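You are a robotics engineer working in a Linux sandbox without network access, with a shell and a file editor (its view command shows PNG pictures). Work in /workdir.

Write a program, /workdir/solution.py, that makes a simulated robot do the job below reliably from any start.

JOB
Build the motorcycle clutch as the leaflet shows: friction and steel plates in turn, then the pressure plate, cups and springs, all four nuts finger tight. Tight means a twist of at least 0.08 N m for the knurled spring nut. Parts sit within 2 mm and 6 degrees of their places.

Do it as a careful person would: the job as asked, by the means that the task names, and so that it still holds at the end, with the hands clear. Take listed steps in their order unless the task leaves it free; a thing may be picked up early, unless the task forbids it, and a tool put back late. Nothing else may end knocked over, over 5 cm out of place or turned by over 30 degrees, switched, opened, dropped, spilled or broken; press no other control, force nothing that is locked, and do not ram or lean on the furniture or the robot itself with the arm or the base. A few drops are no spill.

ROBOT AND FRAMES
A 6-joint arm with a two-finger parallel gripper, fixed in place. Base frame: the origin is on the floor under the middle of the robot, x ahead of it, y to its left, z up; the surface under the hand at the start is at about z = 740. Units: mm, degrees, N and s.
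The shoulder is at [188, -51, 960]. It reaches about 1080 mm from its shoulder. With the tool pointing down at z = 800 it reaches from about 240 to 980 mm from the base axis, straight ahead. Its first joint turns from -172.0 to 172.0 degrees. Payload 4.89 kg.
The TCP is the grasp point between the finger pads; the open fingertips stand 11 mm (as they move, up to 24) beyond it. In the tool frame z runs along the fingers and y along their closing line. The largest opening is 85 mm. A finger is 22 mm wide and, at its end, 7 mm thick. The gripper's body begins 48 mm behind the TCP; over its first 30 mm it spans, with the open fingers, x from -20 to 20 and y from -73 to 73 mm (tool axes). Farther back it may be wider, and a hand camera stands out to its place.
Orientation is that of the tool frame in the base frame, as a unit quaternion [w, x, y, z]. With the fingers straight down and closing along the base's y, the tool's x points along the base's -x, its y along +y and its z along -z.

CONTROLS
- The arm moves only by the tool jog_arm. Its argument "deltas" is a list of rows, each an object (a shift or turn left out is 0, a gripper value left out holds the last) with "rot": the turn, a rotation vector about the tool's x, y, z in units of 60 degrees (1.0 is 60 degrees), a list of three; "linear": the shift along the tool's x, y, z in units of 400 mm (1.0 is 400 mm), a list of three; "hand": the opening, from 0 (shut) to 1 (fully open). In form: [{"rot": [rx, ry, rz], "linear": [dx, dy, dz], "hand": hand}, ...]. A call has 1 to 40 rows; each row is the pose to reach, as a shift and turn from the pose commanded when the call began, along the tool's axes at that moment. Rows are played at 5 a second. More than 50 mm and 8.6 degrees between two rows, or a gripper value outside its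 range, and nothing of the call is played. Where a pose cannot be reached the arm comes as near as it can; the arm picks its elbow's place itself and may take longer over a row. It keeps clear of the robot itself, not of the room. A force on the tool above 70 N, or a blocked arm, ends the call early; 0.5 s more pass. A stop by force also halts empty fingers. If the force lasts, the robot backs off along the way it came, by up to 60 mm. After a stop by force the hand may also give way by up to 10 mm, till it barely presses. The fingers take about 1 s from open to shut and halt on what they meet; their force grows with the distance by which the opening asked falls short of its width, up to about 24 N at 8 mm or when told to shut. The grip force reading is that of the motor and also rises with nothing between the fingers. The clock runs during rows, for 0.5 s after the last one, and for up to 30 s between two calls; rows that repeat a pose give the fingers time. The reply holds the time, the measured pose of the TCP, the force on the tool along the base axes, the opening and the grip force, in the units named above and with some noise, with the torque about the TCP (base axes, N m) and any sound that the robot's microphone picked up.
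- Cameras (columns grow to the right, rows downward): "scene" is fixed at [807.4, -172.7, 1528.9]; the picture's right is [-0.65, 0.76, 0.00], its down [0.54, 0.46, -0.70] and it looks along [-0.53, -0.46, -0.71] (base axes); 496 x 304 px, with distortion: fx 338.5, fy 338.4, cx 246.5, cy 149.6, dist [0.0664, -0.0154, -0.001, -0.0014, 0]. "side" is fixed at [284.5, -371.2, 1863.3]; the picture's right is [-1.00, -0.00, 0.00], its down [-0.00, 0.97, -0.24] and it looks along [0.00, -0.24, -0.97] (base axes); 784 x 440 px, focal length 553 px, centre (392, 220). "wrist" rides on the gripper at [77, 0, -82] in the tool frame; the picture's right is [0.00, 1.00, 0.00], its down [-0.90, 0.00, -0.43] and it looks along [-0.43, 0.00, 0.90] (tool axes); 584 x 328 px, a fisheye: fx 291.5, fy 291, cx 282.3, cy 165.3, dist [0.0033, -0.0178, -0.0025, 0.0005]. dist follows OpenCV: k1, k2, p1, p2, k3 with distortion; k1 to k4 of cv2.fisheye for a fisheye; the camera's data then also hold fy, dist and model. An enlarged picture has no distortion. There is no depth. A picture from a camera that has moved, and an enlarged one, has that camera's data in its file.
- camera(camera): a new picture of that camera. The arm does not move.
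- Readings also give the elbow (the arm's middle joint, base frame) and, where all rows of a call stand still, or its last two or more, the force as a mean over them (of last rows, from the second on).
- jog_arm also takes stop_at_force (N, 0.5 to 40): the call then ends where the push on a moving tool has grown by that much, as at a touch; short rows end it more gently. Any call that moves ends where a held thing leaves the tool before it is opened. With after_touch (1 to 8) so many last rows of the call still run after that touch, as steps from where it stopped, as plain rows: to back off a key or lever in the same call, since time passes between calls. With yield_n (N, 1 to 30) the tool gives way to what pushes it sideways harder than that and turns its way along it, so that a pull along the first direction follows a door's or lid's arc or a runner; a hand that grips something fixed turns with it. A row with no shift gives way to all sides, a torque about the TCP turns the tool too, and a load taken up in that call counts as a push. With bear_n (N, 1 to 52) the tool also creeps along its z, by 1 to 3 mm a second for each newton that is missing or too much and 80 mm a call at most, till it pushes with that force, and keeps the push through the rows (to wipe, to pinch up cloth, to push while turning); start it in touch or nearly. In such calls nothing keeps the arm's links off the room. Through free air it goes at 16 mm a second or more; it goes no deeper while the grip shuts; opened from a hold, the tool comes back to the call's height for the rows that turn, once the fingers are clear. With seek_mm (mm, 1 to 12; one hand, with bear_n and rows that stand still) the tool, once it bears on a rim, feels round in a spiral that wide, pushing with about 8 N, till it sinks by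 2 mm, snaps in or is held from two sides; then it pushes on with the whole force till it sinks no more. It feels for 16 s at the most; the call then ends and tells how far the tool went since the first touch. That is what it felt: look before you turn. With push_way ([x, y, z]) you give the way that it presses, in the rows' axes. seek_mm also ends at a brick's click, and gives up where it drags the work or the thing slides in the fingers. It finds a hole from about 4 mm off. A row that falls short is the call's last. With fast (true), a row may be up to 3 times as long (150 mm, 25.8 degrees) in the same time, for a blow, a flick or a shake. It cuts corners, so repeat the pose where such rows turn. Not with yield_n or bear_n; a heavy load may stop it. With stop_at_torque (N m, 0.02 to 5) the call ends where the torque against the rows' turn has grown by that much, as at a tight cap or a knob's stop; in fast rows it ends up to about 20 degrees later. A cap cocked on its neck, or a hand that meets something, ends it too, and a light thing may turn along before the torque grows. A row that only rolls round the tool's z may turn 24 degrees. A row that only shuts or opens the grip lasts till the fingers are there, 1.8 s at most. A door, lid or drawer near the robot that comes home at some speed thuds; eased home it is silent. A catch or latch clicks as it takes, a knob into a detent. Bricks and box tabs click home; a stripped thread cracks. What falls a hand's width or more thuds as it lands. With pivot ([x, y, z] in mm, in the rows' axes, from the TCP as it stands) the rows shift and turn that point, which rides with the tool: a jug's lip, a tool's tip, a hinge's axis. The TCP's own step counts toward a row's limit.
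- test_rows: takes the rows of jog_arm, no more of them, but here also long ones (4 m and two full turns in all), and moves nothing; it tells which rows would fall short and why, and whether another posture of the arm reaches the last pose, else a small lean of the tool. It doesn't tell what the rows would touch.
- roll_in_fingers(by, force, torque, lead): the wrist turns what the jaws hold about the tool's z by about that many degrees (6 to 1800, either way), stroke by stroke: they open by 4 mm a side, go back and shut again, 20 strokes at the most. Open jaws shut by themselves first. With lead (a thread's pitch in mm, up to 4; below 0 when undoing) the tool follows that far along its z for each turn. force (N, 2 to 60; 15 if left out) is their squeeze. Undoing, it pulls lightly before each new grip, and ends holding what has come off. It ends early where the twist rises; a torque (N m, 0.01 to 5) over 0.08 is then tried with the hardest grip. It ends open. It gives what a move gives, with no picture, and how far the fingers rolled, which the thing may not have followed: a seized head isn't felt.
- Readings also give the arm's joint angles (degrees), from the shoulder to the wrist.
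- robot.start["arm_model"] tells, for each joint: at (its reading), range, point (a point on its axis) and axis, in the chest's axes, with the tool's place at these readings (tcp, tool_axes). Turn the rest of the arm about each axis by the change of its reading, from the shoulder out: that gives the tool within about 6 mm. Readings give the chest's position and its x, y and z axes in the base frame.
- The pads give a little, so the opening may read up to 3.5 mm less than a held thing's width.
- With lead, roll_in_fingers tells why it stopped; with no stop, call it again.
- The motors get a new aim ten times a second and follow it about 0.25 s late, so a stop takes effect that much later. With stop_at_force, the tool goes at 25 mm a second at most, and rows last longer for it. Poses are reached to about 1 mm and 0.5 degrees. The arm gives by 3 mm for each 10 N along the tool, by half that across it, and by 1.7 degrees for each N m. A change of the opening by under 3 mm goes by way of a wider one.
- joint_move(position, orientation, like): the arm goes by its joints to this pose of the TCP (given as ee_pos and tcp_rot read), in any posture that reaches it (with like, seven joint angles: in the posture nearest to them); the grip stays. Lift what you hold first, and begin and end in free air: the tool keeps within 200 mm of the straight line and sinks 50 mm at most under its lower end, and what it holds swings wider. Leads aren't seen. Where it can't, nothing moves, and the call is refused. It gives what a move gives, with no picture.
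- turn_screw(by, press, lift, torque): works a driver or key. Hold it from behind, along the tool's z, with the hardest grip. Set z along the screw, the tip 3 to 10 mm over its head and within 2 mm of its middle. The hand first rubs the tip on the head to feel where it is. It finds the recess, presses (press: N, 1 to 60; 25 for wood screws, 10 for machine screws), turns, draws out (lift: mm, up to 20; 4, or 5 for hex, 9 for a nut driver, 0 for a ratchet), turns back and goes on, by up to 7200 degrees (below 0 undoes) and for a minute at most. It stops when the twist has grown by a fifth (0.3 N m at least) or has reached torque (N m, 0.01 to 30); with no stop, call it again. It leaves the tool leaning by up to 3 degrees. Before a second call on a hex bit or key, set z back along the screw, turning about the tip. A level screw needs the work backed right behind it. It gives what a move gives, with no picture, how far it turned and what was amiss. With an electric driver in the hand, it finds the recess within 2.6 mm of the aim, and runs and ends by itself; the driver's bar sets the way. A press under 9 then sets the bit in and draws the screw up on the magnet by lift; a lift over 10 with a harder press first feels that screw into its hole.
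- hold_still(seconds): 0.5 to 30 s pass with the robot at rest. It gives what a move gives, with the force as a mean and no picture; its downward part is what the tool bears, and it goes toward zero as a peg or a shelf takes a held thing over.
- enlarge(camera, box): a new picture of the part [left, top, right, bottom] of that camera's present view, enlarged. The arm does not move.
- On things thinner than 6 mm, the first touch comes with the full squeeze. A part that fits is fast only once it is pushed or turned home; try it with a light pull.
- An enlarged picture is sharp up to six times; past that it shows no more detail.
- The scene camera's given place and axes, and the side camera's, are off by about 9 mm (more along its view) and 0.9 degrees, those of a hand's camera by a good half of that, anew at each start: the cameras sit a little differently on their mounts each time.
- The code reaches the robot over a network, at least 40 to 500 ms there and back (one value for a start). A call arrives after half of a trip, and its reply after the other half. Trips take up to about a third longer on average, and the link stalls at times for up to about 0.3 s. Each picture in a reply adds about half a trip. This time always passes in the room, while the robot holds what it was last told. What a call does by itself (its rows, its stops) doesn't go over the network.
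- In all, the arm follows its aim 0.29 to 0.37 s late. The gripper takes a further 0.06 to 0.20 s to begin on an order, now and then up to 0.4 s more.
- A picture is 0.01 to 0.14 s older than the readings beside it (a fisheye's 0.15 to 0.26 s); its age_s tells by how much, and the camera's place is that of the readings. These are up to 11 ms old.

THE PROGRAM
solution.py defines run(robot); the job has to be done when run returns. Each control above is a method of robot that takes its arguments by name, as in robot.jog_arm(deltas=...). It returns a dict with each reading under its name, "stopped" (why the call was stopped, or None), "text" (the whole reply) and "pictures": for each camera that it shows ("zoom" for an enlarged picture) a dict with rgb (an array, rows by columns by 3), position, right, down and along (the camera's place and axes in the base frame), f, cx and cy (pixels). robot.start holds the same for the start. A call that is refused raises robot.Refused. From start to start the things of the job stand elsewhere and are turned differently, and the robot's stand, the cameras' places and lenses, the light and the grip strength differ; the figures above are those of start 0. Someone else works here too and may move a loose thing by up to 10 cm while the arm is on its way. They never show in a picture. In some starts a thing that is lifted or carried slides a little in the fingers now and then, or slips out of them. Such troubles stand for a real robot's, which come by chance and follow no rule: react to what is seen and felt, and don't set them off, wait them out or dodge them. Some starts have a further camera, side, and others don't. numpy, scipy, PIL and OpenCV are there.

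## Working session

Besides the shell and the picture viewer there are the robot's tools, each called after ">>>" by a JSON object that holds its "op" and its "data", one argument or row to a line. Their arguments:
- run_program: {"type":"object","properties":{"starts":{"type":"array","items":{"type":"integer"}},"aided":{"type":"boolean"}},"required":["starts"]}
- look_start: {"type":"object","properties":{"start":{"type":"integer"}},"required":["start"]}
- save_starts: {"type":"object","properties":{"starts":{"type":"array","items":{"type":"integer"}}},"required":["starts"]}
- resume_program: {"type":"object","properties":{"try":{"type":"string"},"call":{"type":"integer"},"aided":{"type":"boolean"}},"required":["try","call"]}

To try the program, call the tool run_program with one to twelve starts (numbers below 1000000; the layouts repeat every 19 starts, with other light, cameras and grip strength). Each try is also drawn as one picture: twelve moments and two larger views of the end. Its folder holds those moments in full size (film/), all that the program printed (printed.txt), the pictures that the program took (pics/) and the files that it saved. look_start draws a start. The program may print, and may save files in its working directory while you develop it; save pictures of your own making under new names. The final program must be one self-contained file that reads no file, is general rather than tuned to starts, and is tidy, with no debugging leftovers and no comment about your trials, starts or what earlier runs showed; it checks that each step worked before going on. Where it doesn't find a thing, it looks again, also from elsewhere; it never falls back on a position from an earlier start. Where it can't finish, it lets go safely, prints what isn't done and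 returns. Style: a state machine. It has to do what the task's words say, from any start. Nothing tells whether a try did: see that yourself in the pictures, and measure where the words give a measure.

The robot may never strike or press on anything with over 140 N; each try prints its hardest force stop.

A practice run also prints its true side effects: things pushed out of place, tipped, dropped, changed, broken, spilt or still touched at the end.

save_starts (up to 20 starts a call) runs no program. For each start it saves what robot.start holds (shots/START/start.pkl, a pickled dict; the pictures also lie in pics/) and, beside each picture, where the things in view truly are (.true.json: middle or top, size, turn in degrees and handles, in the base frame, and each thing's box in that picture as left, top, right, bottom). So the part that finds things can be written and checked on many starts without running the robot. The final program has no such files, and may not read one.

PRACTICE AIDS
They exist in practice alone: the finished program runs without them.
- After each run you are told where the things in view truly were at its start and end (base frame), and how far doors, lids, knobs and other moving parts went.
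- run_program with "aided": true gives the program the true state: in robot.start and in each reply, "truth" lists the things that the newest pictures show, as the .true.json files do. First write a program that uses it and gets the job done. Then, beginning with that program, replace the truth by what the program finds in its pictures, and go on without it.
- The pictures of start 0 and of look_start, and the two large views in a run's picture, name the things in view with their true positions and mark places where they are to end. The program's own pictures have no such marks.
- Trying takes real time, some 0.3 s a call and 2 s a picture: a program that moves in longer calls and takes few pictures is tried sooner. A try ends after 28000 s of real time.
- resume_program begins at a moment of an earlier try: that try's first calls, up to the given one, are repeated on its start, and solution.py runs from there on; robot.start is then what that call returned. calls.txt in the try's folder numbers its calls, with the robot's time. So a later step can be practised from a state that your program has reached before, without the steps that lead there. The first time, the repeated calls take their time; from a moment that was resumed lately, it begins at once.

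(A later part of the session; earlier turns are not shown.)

```bash
cd /workdir; cat src/80_job*
```

```text
# ---------------------------------------------------------------- the job

LOOKS = np.array([tool_down(yaw, lean) @ turn([roll, 0, 0]) for yaw in range(0, 360, 20)
                  for lean in (-10, 2, 14, 26, 38) for roll in (-30, -15, 0, 15, 30)])
CALIBRATION_LOOKS = (  # the tool's yaw, lean and roll; the basket's distance and its angles off the camera's axis
    (0, 10, 0, 260, 11, 24), (0, 10, 0, 260, 11, -24), (-30, -22, 0, 230, 11, 0), (-80, 5, 15, 250, 11, 0),
    (-90, 0, 0, 190, 0, 18), (-90, 0, 0, 190, 0, -18), (0, 0, 0, 190, 0, -18), (0, 0, 0, 190, 0, 18),
    (0, 25, -22, 230, 11, 0), (40, 10, 22, 230, 11, 0), (90, 0, 0, 190, 0, 18), (90, 0, 0, 190, 0, -18))
SURVEY_SPOTS = ((0, -30), (300, -40), (320, 170), (0, 190), (-300, 170), (-300, -40))
SEARCH_SPOTS = ((0, 0), (0, 120), (0, -115), (110, 0), (-110, 0), (0, 250), (200, 260), (-200, 260), (200, -120), (-200, -120),
                (400, 260), (-400, 260), (420, -110), (-420, -110), (200, 80), (-200, 80), (420, 80), (-420, 80))
TIGHT, NUT_PITCH, NUT_PROBE, RUB_RADIUS = 0.15, 1.0, 4.5, 54.0
MOST_SETBACKS, MOST_FIXES = 14, 4


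class Job:
    """The state machine: each state does one thing and returns the next state."""

    def __init__(self, robot):
        self.robot, self.arm = robot, Arm(robot)
        self.bench = self.part = self.grip = self.held = self.place = self.release = self.dropped = self.lead = None
        self.setbacks = self.searches = self.fixes = self.count_before_drop = 0
        self.tight, self.surveyed, self.strays = False, False, []

    def run(self):
        state = self.find_basket
        while state:
            try:
                state = state()
            except (Trouble, ValueError, cv2.error) as trouble:
                print(f'{state.__name__}: {trouble}')
                self.setbacks += 1
                state = None if state == self.retreat else self.retreat if state == self.give_up else self.recover
        undone = STEPS[len(self.bench.seated) if self.bench else 0:]
        print('not done: ' + ', '.join(kind.name for kind in undone) if undone else 'the clutch is built')

    # ---- moving and looking

    def load(self):
        return () if self.held is None else apply(self.held, self.part.kind.shell[::7])

    def holding(self):
        return self.held is not None and self.arm.width > self.grip.width - (5 if self.grip.square else 9)

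    def play(self, frames, opening=None):
        if not self.arm.play(frames, opening):
            raise Trouble(self.arm.reply['stopped'] or 'a pose is out of reach')
        if self.held is not None and not self.holding():
            raise Trouble(f'the {self.part.kind.name} slipped out')

    def go(self, goal, opening=None):
        """Travels to the goal, high enough to pass over everything."""
        arm, bench, load = self.arm, self.bench, self.load()
        start, end = bench.raised(arm.aim, load), bench.raised(goal, load)
        route = plan_route(start, end, lambda frames: bench.room(frames, load))
        if route is None:
            raise Trouble('no route')
        if start[2, 3] > arm.aim[2, 3] + 1:
            self.play(straight(arm.aim, start, 20))
        if end[2, 3] > goal[2, 3] + 1:
            route += straight(end, goal, 20)
        self.play(route + [goal] * 2, opening)

    def look_from(self, frames, costs, point, radius):
        """A view of the point from the cheapest of these tool poses that is within reach."""
        costs = costs + travel_cost(arm_coordinates(frames), arm_coordinates(self.arm.aim))
        costs[(reach_margin(frames) < 3) | (self.bench.room(frames) < 0)] = np.inf
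        if not np.isfinite(costs.min()):
            return None
        self.go(frames[np.argmin(costs)], MAX_OPENING)
        return self.arm.picture(point, radius)

    def look(self, point, distance, radius=np.inf, attempt=0, facing=None, slant=0.3):
        """A view of the point from about straight above; later attempts look from other sides."""
        arm = self.arm
        eyes = (arm.viewpoints(point, distance, LOOKS) @ arm.mount)[:, :3, 3]
        wanted = UP + (slant * heading(137.0 * attempt) if attempt else 0)
        cosine = (eyes - point) @ wanted / distance / np.linalg.norm(wanted)
        costs = np.degrees(np.arccos(np.clip(cosine, -1, 1))) ** 2
        if 75 < span(point, self.bench.at(0, 0)) < 130:
            around_it = point + ring_points(8, 8, 0, 8)
            costs += [2000 * self.bench.hides(eye, around_it) for eye in eyes]
        costs /= 8 if attempt else 40
        if facing is not None:
            costs += abs(wrap(np.degrees(np.arctan2(-LOOKS[:, 1, 0], -LOOKS[:, 0, 0])) - facing)) / 3
        for farther in (1.0, 1.2, 1.5):
            view = self.look_from(arm.viewpoints(point, distance * farther, LOOKS), costs, point, radius)
            if view is not None:
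                return view
        raise Trouble('no place to look from')

    def take_in(self, view, point, reach):
        """Notes the loose parts that the view shows within reach of the point."""
        bench = self.bench
        spot = np.array([point[0], point[1], bench.z])
        found = [part for part in find_small(view, spot, reach, bench.open_at) if bench.untried(part.middle)]
        for part in found:
            part.doubtful = self.surveyed
        found += find_plates(view, spot, reach, bench.open_at)
        found += [confirm(view, part.kind, part.frame, part.kind.sigma) for part in bench.loose
                  if not isinstance(part.kind, Round) and span(part.middle, spot) < reach
                  and (tilt_of(part.frame) > 5 or part.middle[2] > bench.z + 30)]
        bench.note(view, distinct(found), spot, reach - 10)

    def seek_fallen(self, view, spot, reach, kind):
        """Notes where the view may show a part of that kind in any other stance, or on the clutch."""
        bench = self.bench
        if isinstance(kind, Round):
            self.strays = find_strays(view, bench, kind, spot, reach)[:4]
            if kind is STEPS[len(bench.seated)] and span(spot, bench.at(0, 0)) < 60:
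                studs = [np.r_[seat[:2, 3], bench.z + STUD_Z] for seat in seats_for(bench, kind)]
                self.strays += sorted(studs, key=lambda stud: span(stud, spot))
            print('   strays', [apply(inverse(bench.frame), p).round() for p in self.strays])  # DEV
            return
        found = [part for part in find_fallen_plates(view, spot, reach, bench.off_seat, kind) if bench.has_room_for(part)]
        print('   fallen', [(desc(inverse(bench.frame) @ part.frame), round(part.score, 2)) for part in found[:4]])  # DEV
        for part in found[:1]:
            part.doubtful = True
            bench.loose.append(part)

    # ---- states

    def find_basket(self):
        arm = self.arm
        scene = View(self.robot.camera(camera='scene')['pictures']['scene'])
        for _, guess in spot_basket(scene, SHOULDER, 1100, 5.0)[:3]:
            self.bench = Bench(guess)
            view = self.look(guess[:3, 3] + 40 * UP, 360, attempt=self.setbacks,
                             facing=bearing(guess[:3, 3]) - 15)
            basket = locate_basket(view, guess)
            if basket is not None:
                self.bench.place_basket(basket)
                return self.calibrate
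        self.bench = None
        raise Trouble('the basket is not in sight')

    def calibrate(self):
        """Views the basket from many sides, to learn its pose and how the hand camera sits on its mount."""
        arm, bench = self.arm, self.bench
        basket, views, fits, misfit = bench.frame, [], [], np.inf
        for yaw, lean, roll, distance, above, aside in CALIBRATION_LOOKS:
            middle, scales = apply(basket, 45 * UP), list(itertools.product((1, 0.7), (1, 0.6, 0.2)))
            rotations = [tool_down(bearing(middle) - 15 + yaw * a, lean * b) @ turn([roll * b, 0, 0]) for a, b in scales]
            view = self.look_from(arm.viewpoints(middle, distance, rotations, above, aside),
                                  np.array([50 * (1 - a) + 75 * (1 - b) for a, b in scales]), middle, 90)
            if view is not None:
                fit, agreement = fit_pose([view], BASKET, basket, [5, 5, 6, 0.8, 0.8, 1.5])
                if agreement > 0.6:
                    views.append(view)
                    fits.append(fit)
                    arm.mount_error, basket, misfit = solve_mount(views, fits, BASKET)
        if len(views) < 8 or misfit > 0.7:
            self.bench, arm.mount_error = None, np.eye(4)
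            raise Trouble('the views of the basket disagree')
        print('   calibrated', len(views), misfit, desc(basket))  # DEV
        arm.tint = tint_of(views, fits)
        bench.place_basket(basket)
        return self.survey

    def survey(self):
        bench = self.bench
        views = [self.look(bench.at(x, y), 400, facing=yaw_of(bench.frame) - 90) for x, y in SURVEY_SPOTS]
        bench.leaflet, bench.leaflet_half = find_leaflet(views, bench.frame) or (bench.leaflet, bench.leaflet_half)
        bench.rails = find_rails(views, bench.frame)
        for view, (x, y) in zip(views, SURVEY_SPOTS):
            self.take_in(view, bench.at(x, y), 240)
        self.surveyed = True
        return self.choose

    def search(self):
        """Looks for a missing part: where it was last, in the clutch, then all over the bench."""
        bench, kind = self.bench, self.missing()
        lead = next((part.middle for part in reversed(bench.gone) if part.kind is kind), None)
        spots = [bench.at(x, y) for x, y in SEARCH_SPOTS]
        if lead is not None:
            spots = [np.r_[lead[:2], bench.z]] + sorted(spots, key=lambda spot: span(spot, lead))
        if not np.array_equal(lead, self.lead):
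            self.lead, self.searches, self.strays = lead, 0, []
        self.strays = [place for place in self.strays if bench.untried(place)]
        if self.strays:
            self.part = Part(kind, upright_at(kind, self.strays.pop(0)))
            return self.examine
        attempt, index = divmod(self.searches, len(spots))
        if index == 0:
            bench.barren = []
        if attempt > 1:
            print(f'a {kind.name} is nowhere to be found')
            return self.retreat
        self.searches += 1
        view = self.look(spots[index] + 20 * UP, 260, attempt=attempt)
        if kind is STEPS[len(bench.seated)] and span(spots[index], bench.at(0, 0)) < 90:
            for seat in seats_for(bench, kind):
                frame = self.seen_in(view, kind, seat)
                if frame is not None and kind is not NUT:
                    self.note_seated(Part(kind, frame))
        self.take_in(view, spots[index], 150)
        if self.missing() is kind:
            self.seek_fallen(view, spots[index], 150, kind)
        return self.choose

    def missing(self):
        """The kind of part that has to be found before the work can go on."""
        bench = self.bench
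        known = [part.kind for part in bench.loose + bench.seated]
        if self.dropped and known.count(self.dropped) < self.count_before_drop:
            return self.dropped
        kind = STEPS[len(bench.seated)]
        return None if any(part.kind is kind for part in bench.loose) else kind

    def choose(self):
        """Picks the part for the next step, or one that is in its way."""
        bench = self.bench
        if len(bench.seated) == len(STEPS) or self.setbacks > MOST_SETBACKS:
            return self.retreat
        if self.missing():
            return self.search
        options = ([part for part in bench.loose if span(part.middle, bench.at(0, 0)) < WALL_OUT + part.kind.radius
                    and part.middle[2] > bench.z + GEAR_Z]
                   or [part for part in bench.loose if part.kind is STEPS[len(bench.seated)]])
        self.part = min(options, key=lambda part: span(part.middle, bench.at(0, 60))
                        + 150 * (part.failures + len(bench.covering(part)) - 4 * part.doubtful))
        for _ in range(3):
            self.part = next(iter(bench.covering(self.part)), self.part)
        return self.inspect

    def inspect(self):
        """Looks closely at the part and its neighbours."""
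        bench, part = self.bench, self.part
        view = self.look(part.middle, 230, attempt=part.failures)
        self.take_in(view, part.middle, 130)
        if part in bench.loose and isinstance(part.kind, Round) and (part.failures or part.last_seen is not view):
            return self.examine
        if part in bench.loose and part.last_seen is not view:
            bench.forget(part)
            self.setbacks += 1
        if part not in bench.loose or bench.covering(part):
            return self.choose
        if part.kind is PRESSURE:
            part.frame = best_turn(view, KNOB, part.frame, (0, 90))
        return self.plan

    def examine(self):
        """Makes out from three sides whether a cup, spring or nut is there, and how it lies."""
        bench, part, point = self.bench, self.part, self.part.middle
        views = [self.look(point, 195, 55, 3 * part.failures + side, slant=0.55) for side in (1, 2, 3)]
        filled, outlined = find_stance(views, bench, part)
        print('   examined %.2f %.2f' % (filled, outlined))  # DEV
        if filled < 0.25 or outlined < (0.0 if part.kind is SPRING else 0.4):
            bench.barren.append(point)
            if part in bench.loose:
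                bench.forget(part)
                self.setbacks += 1
            return self.choose
        bench.loose = [other for other in bench.loose if not same_place(other, part)] + [part]
        part.view, self.strays = views[-1], []
        return self.plan

    def plan(self):
        part = self.part
        part.failures, part.doubtful = part.failures + 1, False
        self.grip = plan_grip(self.bench, part, self.arm.aim, lambda grip: next(self.plans(inverse(grip.tool), grip), None))
        if self.grip is None and part.failures < 2:
            raise Trouble(f'no grip fits the {part.kind.name}')
        return self.pick if self.grip else self.drag

    def drag(self):
        """Draws a part that no grip fits a little way into the open."""
        part = self.part
        start, way = plan_drag(self.bench, part)
        self.go(shifted(start, 16 * UP), 0)
        self.arm.settle(shifted(start, 16 * UP), 0.7)
        self.arm.move(shifted(self.arm.aim, -14 * UP), row_mm=2, stop_at_force=5)
        self.arm.rub(np.outer(np.linspace(0, 1, 20), way))
        part.frame, part.view, part.doubtful = shifted(part.frame, 0.7 * way), None, True
        self.setbacks += 1
        return self.choose

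    def goes_in(self, grip):
        return grip.square and self.part.kind is STEPS[len(self.bench.seated)]

    def plans(self, held, grip, place=None):
        """Where the part can go with this grip, each place with the tool's pose for letting go there."""
        bench, kind = self.bench, self.part.kind
        ledge = LEDGE_Z[kind] if self.goes_in(grip) else 0 if isinstance(kind, Round) else MAT_Z
        if place is not None or self.goes_in(grip):
            options = turns_of(kind, seats_for(bench, kind) if place is None else [place])
        else:
            options = resting_options(bench, self.part, held, grip.width)
        tool = self.part.frame @ grip.tool if self.held is None else self.arm.aim
        return plan_release(bench, options, held, grip.width, tool, bench.z + ledge)

    def aim(self, place=None):
        plans = self.plans(self.held, self.grip, place)
        settled = place is not None or self.goes_in(self.grip)
        plan = next(plans, None) if settled else first_that_leads_on(self.bench, self.part.kind, plans)
        if plan is None:
            raise Trouble('no room to let go')
        self.place, self.release = plan

    def pick(self):
        arm, bench, part, grip = self.arm, self.bench, self.part, self.grip
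        kind = part.kind
        self.go(shifted(part.frame @ grip.tool, 36 * UP), grip.opening)
        rough = isinstance(kind, Round) and not grip.square
        if not (rough and bench.is_fallen(part)):
            view = arm.picture(part.middle, kind.radius + 14)
            frame, agreement = fit_pose([part.view or view, view], kind, part.frame, kind.sigma)
            if agreement > 0.45 and span(frame[:3, 3], part.frame[:3, 3]) < 3.5:
                part.frame = frame
            elif bench.hides(view.origin, part.shell[::9]) < 0.3 or not isinstance(kind, Round):
                raise Trouble(f'the {kind.name} is not where it was')
        near = shifted(part.frame @ grip.tool, 14 * UP)
        self.play(straight(arm.aim, near, 12) + [near])
        arm.settle(near, 1.0, 0 if grip.opening > grip.width + 10 else 3)
        extra = 3.0 if grip.low else 0.0
        if not arm.sink(arm.tool[2, 3] - near[2, 3] + 14 + extra, 2.0 + extra + rough, 2.0):
            raise Trouble(f'the fingers met something on the way to the {kind.name}')
        arm.ease()
        arm.set_fingers(0)
        if abs(arm.width + 1.25 - grip.width) > (6.5 if rough else 2.75):
            raise Trouble(f'the fingers hold {arm.width} mm, not a {kind.name}')
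        if rough:
            grip.width = max(grip.width, arm.width + 1.25)
        self.held = inverse(arm.tool) @ part.frame
        self.held[1, 3] = inverse(grip.tool)[1, 3]
        bench.loose.remove(part)
        on_rails = tilt_of(part.frame) < 2.5 and abs(part.frame[2, 3] - bench.z - RAIL_Z) < 2
        if grip.square and isinstance(kind, Plate) and on_rails:
            bench.vacated.append(part.frame)
        part.failures = 0
        return self.carry

    def see_held(self):
        """Measures how the part sits in the fingers; returns how far it has moved in them."""
        arm, kind, before = self.arm, self.part.kind, self.held
        view = arm.picture(apply(arm.tool @ before, [0, 0, kind.height / 2]), kind.radius + 14).from_tool()
        fits = [fit_pose([view], kind, before, kind.held_sigma)]
        if fits[0][1] < (0.8 if self.part.failures else kind.held_agreement):
            fits += [fit_pose([view], kind, before, np.multiply([1.5, 1, 1.5, 3, 4, 2], scale)) for scale in (1, 2.5)]
        self.held, agreement = max(fits, key=lambda fit: fit[1] + 0.1 * (fit is fits[0]))
        if agreement < 0.45:
            self.held = before
            raise Trouble(f'the {kind.name} does not show in the fingers')
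        return np.abs(apply(self.held, kind.shell) - apply(before, kind.shell)).max()

    def carry(self):
        self.play(straight(self.arm.aim, shifted(self.arm.aim, 15 * UP), 5))
        self.aim()
        self.go(self.bench.raised(self.release, self.load()))
        return self.insert if self.goes_in(self.grip) else self.set_aside

    def over_place(self, height):
        """The tool's pose that has the part over its place, its underside at least so high above the bench."""
        return shifted(self.release, max(0.0, self.bench.z + height - (self.release @ self.held)[2, 3]) * UP)

    def line_up(self, height, tolerance, least=0):
        """Brings the part over its place, and sees that it has not slid in the fingers meanwhile."""
        for _ in range(4):
            self.aim(self.place)
            above = self.over_place(height)
            self.play(straight(self.arm.aim, above, 10) + [above])
            self.arm.settle(above, tolerance, least, self.held[:3, 3], 0.3 if isinstance(self.part.kind, Plate) else 0.55)
            if self.see_held() < 0.6:
                return

    def lower(self, height, beyond, slack):
        """Takes the part down to that height, or by `beyond` more."""
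        down = self.arm.sink(self.arm.tool[2, 3] - self.over_place(height)[2, 3] + beyond, slack + beyond)
        print('   lowered', down, self.arm.tool[:3, 3] - self.over_place(height)[:3, 3], self.arm.force)  # DEV
        if not self.holding():
            raise Trouble(f'the {self.part.kind.name} slipped out')
        return down

    def let_go(self):
        self.arm.ease()
        self.arm.set_fingers(self.grip.width + 2 * RELEASE_SLACK)
        self.held = None

    def set_aside(self):
        """Puts the part down where it is out of the way and can be taken with a better grip."""
        part, small = self.part, isinstance(self.part.kind, Round)
        if small:
            self.play(straight(self.arm.aim, shifted(self.release, 7 * UP), 10) + [shifted(self.release, 7 * UP)])
        else:
            self.see_held()
            self.line_up(self.place[2, 3] - self.bench.z + 7, 1.5)
        self.lower(0.0, 0.8, 5.0)
        self.let_go()
        part.frame, part.view, part.failures, part.doubtful = self.place, None, 0, small
        self.bench.loose.append(part)
        self.setbacks += 1
        return self.choose

    def insert(self):
        kind = self.part.kind
        self.fixes, hover = 0, HOVER_Z.get(kind, 0.0)
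        self.see_held()
        if kind in ENTRY_Z:
            self.line_up(ENTRY_Z[kind], 1.0, 3)
            if not self.lower(hover, NUT_PROBE * (kind is NUT), 2.5):
                raise Trouble(f'the {kind.name} does not go down to its place')
        if kind is NUT:
            return self.tighten if self.arm.tool[2, 3] > self.release[2, 3] - NUT_PROBE / 2 else self.turn_over
        if kind is SPRING:
            self.arm.settle(self.over_place(hover), 0.3, 0, apply(self.held, kind.height / 2 * UP), 0.8)
        else:
            self.line_up(hover, 0.3 if kind is CUP else 0.2)
        print('   release', step_between(self.release @ self.held, self.arm.tool @ self.held))  # DEV
        self.let_go()
        return self.check

    def turn_over(self):
        """A nut that slides down its stud is upside down. It is put aside, and turned by one grip after another."""
        self.held = self.held @ pose(NUT.height * UP, turn([180, 0, 0]))
        self.grip.square = False
        return self.carry

    def tighten(self):
        """Runs the nut down till the twist rises."""
        self.held = None
        for _ in range(5):
            self.arm.roll(1800, 15, TIGHT, NUT_PITCH)
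            print({k: v for k, v in self.arm.reply.items() if k not in ('text', 'pictures', 'truth') and k[:5] not in 'joint chest elbow tcp_r'})  # DEV
            if self.arm.reply['stopped']:
                break
        self.tight = 'torque asked for' in (self.arm.reply['stopped'] or '')
        return self.check

    def seen_in(self, view, kind, seat):
        """The pose of such a part if the view shows it well down in that seat, else None."""
        model = SPRING_TOP if kind is SPRING else kind
        seat = shifted(seat, -NUT_TRAVEL * (kind is NUT) * UP)
        frame, agreement = fit_pose([view], model, seat, kind.seat_sigma)
        offset = inverse(seat) @ frame
        print('   sits', kind.name, desc(offset), 'a%.2f c%.2f' % (agreement, model.colour(view, frame)))  # DEV
        coloured = model.colour(view, frame) > 0.3 or kind is NUT and agreement > 0.7
        if (agreement > 0.45 and coloured and np.hypot(*offset[:2, 3]) < 2
                and abs(offset[2, 3]) < kind.seat_slack and tilt_of(offset) < 2.5):
            return pose([*frame[:2, 3], seat[2, 3]], rot_z(yaw_of(frame)))

    def check(self):
        """Looks whether the part sits in its place, or is caught above it."""
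        bench, part, kind = self.bench, self.part, self.part.kind
        for attempt in range(2 * self.fixes, 2 * self.fixes + 2):
            view = self.look(bench.at(0, 0, WALL_Z), 170, 80 if kind.radius > 20 else 55, attempt)
            frame = self.seen_in(view, kind, self.place)
            if frame is not None and kind is PRESSURE and span(frame[:3, 3], bench.at(0, 0)) > 0.8 and self.setbacks < 3:
                part.frame, part.view = frame, view
                bench.loose.append(part)
                raise Trouble(f'the {kind.name} is off its middle')
            if frame is not None and (kind is not NUT or self.tight):
                self.note_seated(Part(kind, frame))
                return self.choose
        self.fixes += 1
        caught = find_caught(view, kind, self.place, bench.z + WALL_Z) if self.fixes <= MOST_FIXES else None
        if caught is not None:
            print('   caught', desc(inverse(bench.frame) @ caught.frame), caught.score)  # DEV
            part.frame = caught.frame
            return self.grip_nut_again if kind is NUT else self.rub_home
        self.note_drop(self.place)
        raise Trouble(f'the {kind.name} does not sit in its place')

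    def rub_home(self):
        """Rubs a plate that is caught on the hub or the wall, at its high side, so that it drops."""
        frame, kind = self.part.frame, self.part.kind
        high = bearing(-frame[:3, 2]) + (0, 25, -25)[self.fixes % 3]
        spot = self.bench.at(0, 0) + RUB_RADIUS * heading(high)
        spot[2] = max(self.part.shell[:, 2].max(), self.bench.z + HUB_Z) + tip_length(0) + 3
        tools = np.array([pose(spot, tool_down(high + side)) for side in (90, -90)])
        self.go(tools[np.argmax(reach_margin(tools))], 0)
        self.arm.settle(tools[np.argmax(reach_margin(tools))], 0.6)
        self.arm.rub([min(2.0, k / 6) * heading(45 * k) for k in range(30)])
        return self.check

    def grip_nut_again(self):
        """Takes hold of a nut that stands on its stud and is not yet tight."""
        tool = shifted(self.release, (self.part.frame[2, 3] - self.place[2, 3]) * UP)
        self.go(shifted(tool, 14 * UP), self.grip.width + 2 * RELEASE_SLACK)
        self.arm.settle(shifted(tool, 14 * UP), 1.0, 3)
        return self.tighten if self.arm.sink(14, 2.0) else self.check

    def note_seated(self, part):
        self.bench.seated.append(part)
        self.setbacks = self.searches = 0

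    def note_drop(self, frame):
        bench, part = self.bench, self.part
        part.frame, self.held, self.dropped = frame, None, part.kind
        known = 1 + sum(other.kind is part.kind for other in bench.loose + bench.seated)
        self.count_before_drop = min(known, STEPS.count(part.kind))
        bench.gone.append(part)

    def recover(self):
        arm = self.arm
        if self.bench is None:
            return self.find_basket if self.setbacks <= MOST_SETBACKS else None
        if self.holding():
            if self.setbacks > MOST_SETBACKS:
                return self.give_up
            self.part.failures += 1
            self.grip.square = self.grip.square and self.part.failures < 3
            return self.carry
        if self.held is not None:
            self.note_drop(arm.tool @ self.held)
        elif arm.opening < 1 and self.grip:
            arm.set_fingers(self.grip.opening)
        return self.choose

    def give_up(self):
        """Lowers the part till it rests on something, and lets go."""
        underside = apply(self.arm.tool @ self.held, self.part.kind.shell)[:, 2].min()
        self.arm.move(shifted(self.arm.aim, (self.bench.z - underside) * UP), row_mm=4, stop_at_force=4)
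        self.let_go()
        return self.retreat

    def retreat(self):
        self.look(self.bench.at(0, 0, 60), 330)
        return None


def run(robot):
    Job(robot).run()
```

```bash
cd /workdir; cat src/50_parts.py src/55_finding.py
```

```text
# ---------------------------------------------------------------- the parts (origin under their middle)

def ring_points(inner, outer, z, spacing=2.5):
    radii = np.linspace(inner, outer, 1 + int(np.ceil((outer - inner) / spacing)))
    return np.vstack([arc(r, z, count=max(1, int(2 * np.pi * r / spacing)))[:, :3] for r in radii])


def tube_points(radius, low, high, spacing=2.5):
    heights = np.linspace(low, high, 1 + int(np.ceil((high - low) / spacing)))
    return np.vstack([ring_points(radius, radius, z, spacing) for z in heights])


def copies(points, count, start=0.0):
    return np.vstack([points @ rot_z(start + 360 * k / count).T for k in range(count)])


class Kind:
    """What is known of one sort of part: its shape, its colour and where the fingers hold it."""
    flips, ends_alike, lean_sink = False, False, 2.5
    sigma, seat_sigma, seat_slack = [1.5, 1.5, 2, 2, 2, 1.5], [1, 1, 4, 3, 3, 2], 1.6
    held_sigma, held_agreement = [0.7, 0.5, 0.7, 1, 1.5, 1], 0.8

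    def colour(self, view, frame):
        """The share of the part's visible skin that has its colour."""
        points = apply(frame, self.patches(apply(inverse(frame), view.origin)))
        points = points[view.sees(points)] if len(points) else points
        if len(points) < 4:
            return 0.0
        return float(np.mean(self.has_colour(*view.hues(points))))

    @staticmethod
    def has_colour(redness, yellowness, light):
        return (abs(redness) < 0.06) & (abs(yellowness) < 0.11)


class Plate(Kind):
    period, sinks = 45.0, (5.5, 4.0, 2.5, 1.0)

    def edges(self, eye):
        return self.outline

    def patches(self, eye):
        return arc(57.0, self.height, count=24)[:, :3]

    def contacts(self):
        """Per grip, the point between the pads, with y along their closing line."""
        middle = pose([0.0, self.grip_radius, self.height / 2])
        return [pose(rotation=rot_z(45 * k)) @ middle @ pose(rotation=rot_z(side))
                for k in range(8) for side in (0, 180)]


class FrictionPlate(Plate):
    name, radius, height, width, grip_radius = 'friction plate', 70.1, 4.0, 19.7, 60.0

    def __init__(self):
        pad = [arc(63.45, 4.1, 2, 13, 3), arc(51.45, 4.0, 2, 13, 2)]
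        pad += [line((53, side, 4.0), (62, side, 4.0), 2) for side in (-0.9, 0.9)]
        tab = [line((70.2, -5.5, 3.7), (70.2, 5.5, 3.7), 4)]
        tab += [line((65.0, side, 3.7), (69.6, side, 3.7), 3) for side in (-6.5, 6.5)]
        self.outline = np.vstack([around(pad, 24), around(tab, 8)])
        ends = np.array(list(itertools.product((66.0, 70.0), (-6.5, -2, 2, 6.5), [4.0])))
        self.shell = np.vstack([ring_points(50, 63.3, 4.0, 3.0), copies(ends, 8)])

    @staticmethod
    def has_colour(redness, yellowness, light):
        return (redness > 0.14) & (redness < 0.7) & (yellowness > 0.3 * redness) & (yellowness < 1.3 * redness)


class SteelPlate(Plate):
    name, radius, height, width, grip_radius = 'steel plate', 63.0, 2.3, 16.4, 54.6

    def __init__(self):
        z = self.height
        sector = [arc(63.0, z, 0, 45, 11), arc(50.15, z, 7, 38, 7), line((46.4, -4, z), (46.4, 4, z), 5)]
        sector += [line((46.8, side, z), (49.4, side, z), 3) for side in (-4.5, 4.5)]
        self.outline = around(sector, 8)
        ends = np.array(list(itertools.product([46.3], (-4.5, 0, 4.5), [2.3])))
        self.shell = np.vstack([ring_points(50, 63, 2.3, 3.0), copies(ends, 8)])


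class Knob:
    """The hexagon on the pressure plate."""
    outline = around([line((8.6, -4, 16.0), (8.6, 4, 16.0), 5)], 6)

    def edges(self, eye):
        foot = around([line((9.3, -4.5, 4.6), (9.3, 4.5, 4.6), 4)], 6)
        outward = np.cross(foot[:, 3:], UP)
        return np.vstack([self.outline, foot[((eye - foot[:, :3]) * outward).sum(1) > 0]])


class PressurePlate(Kind):
    name, radius, height, width = 'pressure plate', 63.0, 22.0, 18.7
    period, sinks, lean_sink, disc, knob_top = 90.0, (4.5,), 0.3, 4.6, 16.1

    def __init__(self):
        hole = arc(11.0, self.disc, count=24) + [STUD_CIRCLE, 0, 0, 0, 0, 0]
        self.outline = np.vstack([arc(62.85, self.disc, count=96), around([hole], 4, 45)])
        self.shell = np.vstack([ring_points(12, 63, self.disc, 3.5), tube_points(10.5, 8, self.knob_top),
                                ring_points(0, 8, self.knob_top), ring_points(0, 4, self.height)])

    def edges(self, eye):
        return unhidden(self.outline, eye, lambda p: (np.hypot(p[..., 0], p[..., 1]) < 11) & (p[..., 2] < 17), 40)

    def patches(self, eye):
        return arc(50.0, self.disc, count=24)[:, :3]

    @staticmethod
    def has_colour(redness, yellowness, light):
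        return (redness > 0.25) & (yellowness < 0.3 * redness)

    def contacts(self):
        return [pose([0, 0, self.disc + 6.0], rot_z(30 + 60 * k)) for k in range(6)]


class Round(Kind):
    """A part with an axis of revolution: `tubes` (inner, outer, low, high) make up its body."""
    period = 15.0
    stances = ((0, [0]), (45, range(0, 360, 90)), (90, range(0, 180, 45)))
    sigma, seat_sigma, seat_slack = [1, 1, 0.6, 0.5, 0.5, 0.1], [0.7, 0.7, 3, 0.5, 0.5, 0.1], 4.0

    def __init__(self):
        self.circles = np.vstack([arc(r, z, count=int(8 + 2.6 * r)) for r, z in self.rims])
        self.shell = np.vstack([part for inner, outer, low, high in self.tubes for part in
                                (tube_points(outer, low, high, 2.0), ring_points(0, outer, high),
                                 ring_points(0, outer, low))])
        self.hulls = [np.vstack([arc(radius, z, count=20)[:, :3] for z in (low, high)]) for radius, low, high in self.bulk]

    def stands_out(self, redness, yellowness, light):
        """From 0 to 1, how surely a colour is this part's and not the bench's or the pressure plate's."""
        return 1.0 * self.has_colour(redness, yellowness, light)

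    def solid(self, points):
        r, z = np.hypot(points[..., 0], points[..., 1]), points[..., 2]
        return np.any([(r > inner + 0.3) & (r < outer - 0.3) & (z > low + 0.2) & (z < high - 0.2)
                       for inner, outer, low, high in self.tubes], 0)

    def edges(self, eye):
        edges = [self.circles]
        off_axis = np.hypot(eye[0], eye[1])
        for radius, low, high in self.flanks:
            count = int((high - low) * off_axis / np.linalg.norm(eye) / 2)
            for side in (-1, 1) if count and off_axis > radius else ():
                foot = radius * heading(bearing(eye) + side * np.degrees(np.arccos(radius / off_axis)))
                edges.append(line(foot + low * UP, foot + high * UP, count))
        return unhidden(np.vstack(edges), eye, self.solid, 36)

    def patches(self, eye):
        points = np.vstack([arc(r, z, count=16) for r, z in self.skin])
        return unhidden(points, eye, self.solid, 36)[:, :3]

    def holds(self, tilt):
        """Where on its axis the fingers take it at this tilt, and its width there."""
        return [(height, self.width) for height in ((self.grip_height,) if tilt < 45 else self.side_heights)]


class Cup(Round):
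    name, radius, height, width, grip_height, sinks = 'cup', 13.0, 20.1, 26.0, 19.2, (4.0,)
    rest_costs = ((0, 0), (28, 50), (34, 2000), (56, 2000), (62, 340), (82, 300), (114, 360), (120, 2000), (150, 2000),
                  (156, 640), (180, 600))
    tubes = ((8.2, 10.1, 0.0, 18.9), (9.0, 13.0, 18.4, 20.1), (3.8, 10.1, 0.0, 1.7))
    bulk = ((10.1, 0.0, 18.9), (13.0, 18.4, 20.1))
    rims = ((12.95, 20.1), (9.3, 20.1), (3.8, 1.7), (10.0, 0.5), (8.0, 1.7))
    flanks = ((10.1, 1.5, 17.5),)
    skin = ((11.2, 20.1), (6.0, 1.7), (7.0, 0.0), (10.1, 6.0), (10.1, 13.0))
    stances = ((0, [0]), (45, range(0, 360, 90)), (85, range(0, 360, 45)), (135, range(0, 360, 90)), (180, [0]))

    def holds(self, tilt):
        return [(self.grip_height, self.width) if tilt < 120 else (4.0, 20.2)]

    def stands_out(self, redness, yellowness, light):
        return soft(redness, 0.28, 0.17) * soft(yellowness, 0.16, 0.11) * (redness > -0.045) * (yellowness > -0.15)


class Spring(Round):
    name, radius, height, width, grip_height, sinks = 'spring', 7.8, 30.0, 15.6, 25.5, (4.5, 3.0)
    flips, ends_alike, seat_slack, side_heights = True, True, 7.0, (7.0, 15.0, 23.0)
    held_sigma, held_agreement = [1, 0.5, 0.3, 0.3, 0.3, 1], 0.5
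    rest_costs = ((0, 0), (5, 20), (12, 100), (16, 2000), (55, 2000), (60, 360), (90, 300))
    tubes, bulk = ((5.3, 7.8, 1.0, 29.0),), ((7.8, 0.2, 29.8),)
    rims = ((7.7, 28.5), (5.4, 28.5), (7.6, 1.5), (5.4, 1.5))
    flanks = ((7.5, 2.0, 28.0),)
    skin = ((6.6, 29.0), (6.6, 1.0), (7.7, 22.0), (7.7, 15.0), (7.7, 8.0))

    def halo(self, eye):
        """Points just outside the outline. No coil shows there, which tells an end from the coils next to it."""
        side = bearing(eye)
        near, far = (0.0, self.height) if eye[2] > self.height / 2 else (self.height, 0.0)
        return np.vstack([arc(8.2, near, side - 70, side + 70, 12), arc(8.2, far, side + 110, side + 250, 12)])[:, :3]

    @staticmethod
    def has_colour(redness, yellowness, light):
        return (redness < -0.08) & (yellowness > 0.14)


class SpringTop(Spring):
    """What shows of a spring that stands in its cup."""
    rims, flanks, skin = Spring.rims[:2], ((7.5, 19.0, 28.0),), ((6.6, 29.0),)


class Nut(Round):
    """Its two ends look nearly alike, but the thread takes with only one of them down."""
    name, radius, height, width, grip_height, sinks, lean_sink = 'nut', 9.2, 12.2, 18.4, 8.8, (5.5,), 0.5
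    rest_costs = ((0, 0), (35, 70), (42, 2000), (70, 2000), (75, 340), (90, 300), (105, 420), (110, 2000),
                  (138, 2000), (145, 670), (180, 600))
    ends_alike, seat_sigma, seat_slack = True, [0.3, 0.3, 3, 0.3, 0.3, 0.1], 2.6
    tubes = ((3.3, 9.2, 1.0, 11.2), (3.6, 8.5, 0.0, 12.2))
    bulk = ((9.2, 1.0, 11.2), (8.5, 0.0, 12.2))
    rims = ((8.5, 12.2), (3.7, 12.2), (8.9, 0.6), (3.7, 0.0))
    flanks = ((9.15, 1.5, 10.7),)
    skin = ((6.0, 12.2), (6.0, 0.0), (9.2, 6.0))

    def holds(self, tilt):
        return [(np.interp(tilt, (0, 180), (self.grip_height, self.height - self.grip_height)), self.width)]

    @staticmethod
    def has_colour(redness, yellowness, light):
        return (redness > -0.06) & (yellowness > np.where(light > 225, 0.04, 0.36))

    def stands_out(self, redness, yellowness, light):
        return (redness > -0.06) * soft(yellowness, 0.31, 0.39)


FRICTION, STEEL, PRESSURE = FrictionPlate(), SteelPlate(), PressurePlate()
CUP, SPRING, NUT = Cup(), Spring(), Nut()
BASKET, KNOB, SPRING_TOP = Basket(), Knob(), SpringTop()


# ---------------------------------------------------------------- finding parts

class Part:
    """A part's kind and pose, with the view that it was last seen in."""

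    def __init__(self, kind, frame, view=None, score=0.0):
        self.kind, self.frame, self.view, self.score = kind, frame, view, score
        self.failures, self.last_seen, self.doubtful = 0, view, False

    @property
    def middle(self):
        return apply(self.frame, [0, 0, self.kind.height / 2])

    @property
    def shell(self):
        return apply(self.frame, self.kind.shell)

    def underside(self):
        """The height of its lowest point."""
        return self.shell[:, 2].min() - self.kind.shell[:, 2].min()


class Outline:
    """A model whose edges are the same from everywhere."""

    def __init__(self, *edges):
        self.outline = np.vstack(edges)

    def edges(self, eye):
        return self.outline


RING = Outline(arc(63.2, 0.0, count=36), arc(50.8, 0.0, count=30))
DISC = Outline(arc(62.85, 0.0, count=48))
RAIL_Z, MAT_Z = 12.8, 3.5


def busy(view, points, size):
    """Per point, whether the view has as many edges there as a small part of that size shows."""
    pixels = int(size * view.pixels_per_mm(points.reshape(-1, 3).mean(0))) | 1
    return sample(cv2.blur(np.linalg.norm(view.edge_field(0.5), axis=2), (pixels, pixels)), view.project(points)) > 0.12


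def candidates(view, model, stance, reach, blur, floor):
    """(support, pose) wherever the model's edges show, within `reach` on the level of `stance`."""
    step = max(0.4, 1.5 * blur / view.pixels_per_mm(stance[:3, 3]))
    ticks = np.arange(-reach, reach, step)
    x, y = np.meshgrid(ticks, ticks)
    offsets = np.stack([x, y, 0 * x], -1)
    worth = view.sees(offsets + stance[:3, 3])
    if isinstance(model, Round):
        worth &= busy(view, offsets + apply(stance, [0, 0, model.height / 2]), 2 * model.radius)
    tiles = np.floor(x / 70) * 100 + np.floor(y / 70)
    score = np.zeros(x.shape, np.float32)
    for tile in np.unique(tiles[worth]):
        chosen = worth & (tiles == tile)
        middle = offsets[chosen].mean(0)
        score[chosen] = sweep(view, model, shifted(stance, middle), offsets[chosen] - middle, blur)
    return [(support, shifted(stance, offsets[row, column]))
            for support, row, column in peaks(score, floor, 10 / step)]


def best_turn(view, model, frame, angles):
    turned = [frame @ pose(rotation=rot_z(angle)) for angle in angles]
    return max(turned, key=lambda trial: sweep(view, model, trial, np.zeros((1, 3)), 1.5)[0])


def locate_basket(view, guess):
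    """The basket's pose near a rough guess, or None. Its square foot tells the studs' quarter."""
    foot = around([line((BASE_HALF, side * 45, BASE_Z), (BASE_HALF, side * 72, BASE_Z), 16) for side in (-1, 1)], 4)
    seen = []
    for yaw in range(0, 90, 3):
        stance = pose(guess[:3, 3], rot_z(yaw))
        seen += candidates(view, Outline(facing_edges(view, BASKET, stance), foot), stance, 90, 2.0, 0.1)
    if seen:
        basket, agreement = fit_pose([view], BASKET, max(seen, key=lambda entry: entry[0])[1], [4, 4, 8, 0.8, 0.8, 2])
        return basket if agreement > 0.55 else None


def confirm(view, kind, frame, sigma):
    """The part, if its fitted edges and its colour bear it out."""
    if kind.colour(view, frame) < 0.25:
        return None
    frame, agreement = fit_pose([view], kind, frame, sigma)
    colour = kind.colour(view, frame)
    support = sweep(view, kind, frame, np.zeros((1, 3)))[0]
    score = support * agreement * colour
    return Part(kind, frame, view, score) if agreement > 0.45 and colour > 0.4 and score > 0.15 else None


def same_place(a, b):
    return isinstance(a.kind, Round) == isinstance(b.kind, Round) and span(a.middle, b.middle) < 13


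def distinct(parts):
    """The best of the parts that claim the same place."""
    kept = []
    for part in sorted(filter(None, parts), key=lambda part: -part.score):
        if not any(same_place(part, other) for other in kept):
            kept.append(part)
    return kept


def is_wood(redness, yellowness, light):
    return (redness + yellowness > 0.2) & (redness < 0.25)


def is_mat(redness, yellowness, light):
    return (redness < -0.04) & (abs(yellowness) < 0.1)


def find_plates(view, spot, reach, allowed, heights=(5.0, 15.0)):
    """Friction, steel and pressure plates that lie about level within `reach` of a spot on the bench."""
    found = []
    for model, kinds, lift, floor in ((RING, (FRICTION, STEEL), 0.0, 0.13), (DISC, (PRESSURE,), 4.0, 0.13)):
        seen = sorted((entry for height in heights
                       for entry in candidates(view, model, pose(spot + (height + lift) * UP), reach, 2.0, floor)),
                      key=lambda entry: -entry[0])
        for (_, frame), kind in itertools.product(seen[:24], kinds):
            frame = shifted(frame, -kind.outline[0, 2] * UP)
            if (allowed(frame[:3, 3]) and kind.colour(view, frame) > 0.3
                    and not any(part and span(part.middle, frame[:3, 3]) < 16 for part in found)):
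                frame = best_turn(view, kind, frame, np.arange(0, kind.period, 2.5))
                found.append(confirm(view, kind, frame, [2.5, 2.5, 6, 4, 4, 1.5]))
    return distinct(found)


def find_small(view, spot, reach, allowed):
    """Cups, springs and nuts that stand upright within `reach` of a spot."""
    found = []
    for kind in (CUP, SPRING, NUT):
        for _, frame in candidates(view, kind, pose(spot), reach, 1.2, 0.22):
            if allowed(frame[:3, 3]):
                if is_mat(*view.hues(apply(frame, arc(kind.radius + 5, 0)[:, :3]))).mean() > 0.5:
                    way = view.origin - frame[:3, 3]
                    frame = shifted(frame, way * MAT_Z / way[2])
                found.append(confirm(view, kind, frame, [1, 1, 0.4, 0.3, 0.3, 0.1]))
    return distinct(found)


def find_fallen_plates(view, spot, reach, allowed, kind):
    """Plates of one kind at any height and slant that a fall may leave them in."""
    tilts = [np.zeros(3)] + [tilt * heading(yaw) for tilt, count in ((17, 8), (32, 12))
                             for yaw in np.arange(count) * 360 / count]
    stances = [pose(spot + height * UP, turn(tilt)) for tilt in tilts for height in (12, 28, 44, 58, 72)
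               if height > 55 * np.sin(np.radians(np.linalg.norm(tilt)))]
    model, sigma = DISC if kind is PRESSURE else RING, [3, 3, 7, 7, 7, 2]
    seen = [entry for stance in stances for entry in candidates(view, model, stance, reach, 2.5, 0.13)]
    found = []
    for _, frame in sorted(seen, key=lambda entry: -entry[0])[:150]:
        if len(found) < 25 and allowed(frame[:3, 3]) and kind.colour(view, frame) > 0.3:
            frame = search_pose(view, model, frame, sigma) @ pose(-kind.outline[0, 2] * UP)
            found.append(confirm(view, kind, best_turn(view, kind, frame, np.arange(0, kind.period, 2.5)), sigma))
    return distinct(found)


def find_caught(view, kind, seat, rim):
    """A plate that hangs in the basket between its seat and the rim, or a nut that stands on its stud."""
    if kind is NUT:
        return confirm(view, kind, shifted(seat, -2 * UP), kind.seat_sigma)
    if not isinstance(kind, Plate):
        return None
    starts = [shifted(seat, (rim - seat[2, 3]) * UP)]
    for share, yaw in itertools.product((0.2, 0.45), range(0, 360, 45)):
        rise = share * (rim - seat[2, 3])
        starts.append(nudged(seat, np.r_[rise * UP, np.degrees(rise / 60) * heading(yaw)]))
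    found = distinct(confirm(view, kind, start, [1, 1, 3, 3, 3, 2]) for start in starts)
    return found[0] if found else None


def colour_votes(views, middle, half, step, test):
    """A chart of how many more views show a colour there than do not; and the chart's grid."""
    charts = [Chart(view, middle, half, step) for view in views]
    return sum(chart.seen * np.where(test(*hues(chart.rgb)), 1.0, -1.0) for chart in charts), charts[0]


def ridges(views, grid, half_width):
    """Per column of a grid of points on a mat: how clearly it runs along a light ridge."""
    total = count = 0
    for view in views:
        pixels = view.project(grid)
        rgb = sample(view.rgb, pixels)
        light, seen = np.log(rgb.mean(2) + 10), is_mat(*hues(rgb)) * sample(view.free, pixels, cv2.BORDER_CONSTANT)
        ridge = light - np.maximum(np.roll(light, half_width, 1), np.roll(light, -half_width, 1))
        total, count = total + (np.clip(ridge, -0.05, 0.05) * seen).sum(0), count + seen.sum(0)
    return cv2.GaussianBlur((total / (count + 20))[None].astype(np.float32), (0, 0), half_width / 4)


def find_rails(views, bench):
    """Points on top of the rails that run from end to end of the mats."""
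    votes, chart = colour_votes(views, bench @ pose(MAT_Z * UP), 600, 2.0, is_mat)
    mats = cv2.morphologyEx((votes > 0).astype(np.uint8), cv2.MORPH_OPEN, np.ones((3, 3)))
    mats = cv2.morphologyEx(mats, cv2.MORPH_CLOSE, np.ones((13, 13)))
    points = [np.zeros((0, 3))]
    for left, top, width, height, area in cv2.connectedComponentsWithStats(mats)[2][1:]:
        if area * chart.step ** 2 < 25000:
            continue
        xs, ys = chart.x[0, left:left + width], chart.y[top:top + height, 0]
        x, y = np.meshgrid(np.arange(xs[0] + 12, xs[-1] - 12, 0.5) - xs.mean(), ys[2:-2] - ys.mean())
        grids = [apply(bench @ pose([xs.mean(), ys.mean(), RAIL_Z], rot_z(yaw)), np.stack([x, y, 0 * x], -1))
                 for yaw in np.arange(-5, 5.1, 0.5)]
        grid, ridge = max(((grid, ridges(views, grid, 8)) for grid in grids), key=lambda entry: entry[1].max())
        points += [grid[:, np.clip(column + side, 0, x.shape[1] - 1)]
                   for _, _, column in peaks(ridge, 0.01, 50) for side in (-6, 0, 6)]
    return np.vstack(points)


def find_leaflet(views, bench):
    """The middle of the leaflet's foot, with y pointing away from it, and its half width."""
    middle, half, step = bench @ pose([0, -170, 0]), 480, 3.0
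    votes, chart = colour_votes(views, middle, half, step, is_wood)
    wood = np.sign(votes).astype(np.float32)
    x, y = chart.grid(180)
    best = (0.7, None)
    for yaw in np.arange(-24, 24.1, 1.5):
        c, s, _ = heading(yaw)
        along, ahead = x * c + y * s, y * c - x * s
        bands = [(abs(along) < 150) & (ahead * side > 0) & (ahead * side < 24) for side in (1, -1)]
        score = correlate(wood, bands[0] / bands[0].sum() - bands[1] / bands[1].sum())
        score *= (abs(chart.x) < 250) & (abs(chart.y) < 90)
        at = np.unravel_index(score.argmax(), score.shape)
        if score[at] > best[0]:
            best = (score[at], pose([chart.x[at], chart.y[at], 0], rot_z(yaw)))
    if best[1] is None:
        return None
    ticks = np.arange(-330, 331, step)
    band = apply(best[1], np.stack(np.broadcast_arrays(ticks, -np.arange(6, 30, step)[:, None], 0), -1))
    bare = ticks[sample(wood, band[..., :2] / step + chart.count).mean(0) > 0.7]
    left, right = bare[bare < -100].max(initial=-330), bare[bare > 100].min(initial=330)
    return middle @ best[1] @ pose([(left + right) / 2, 0, 0]), (right - left) / 2
```

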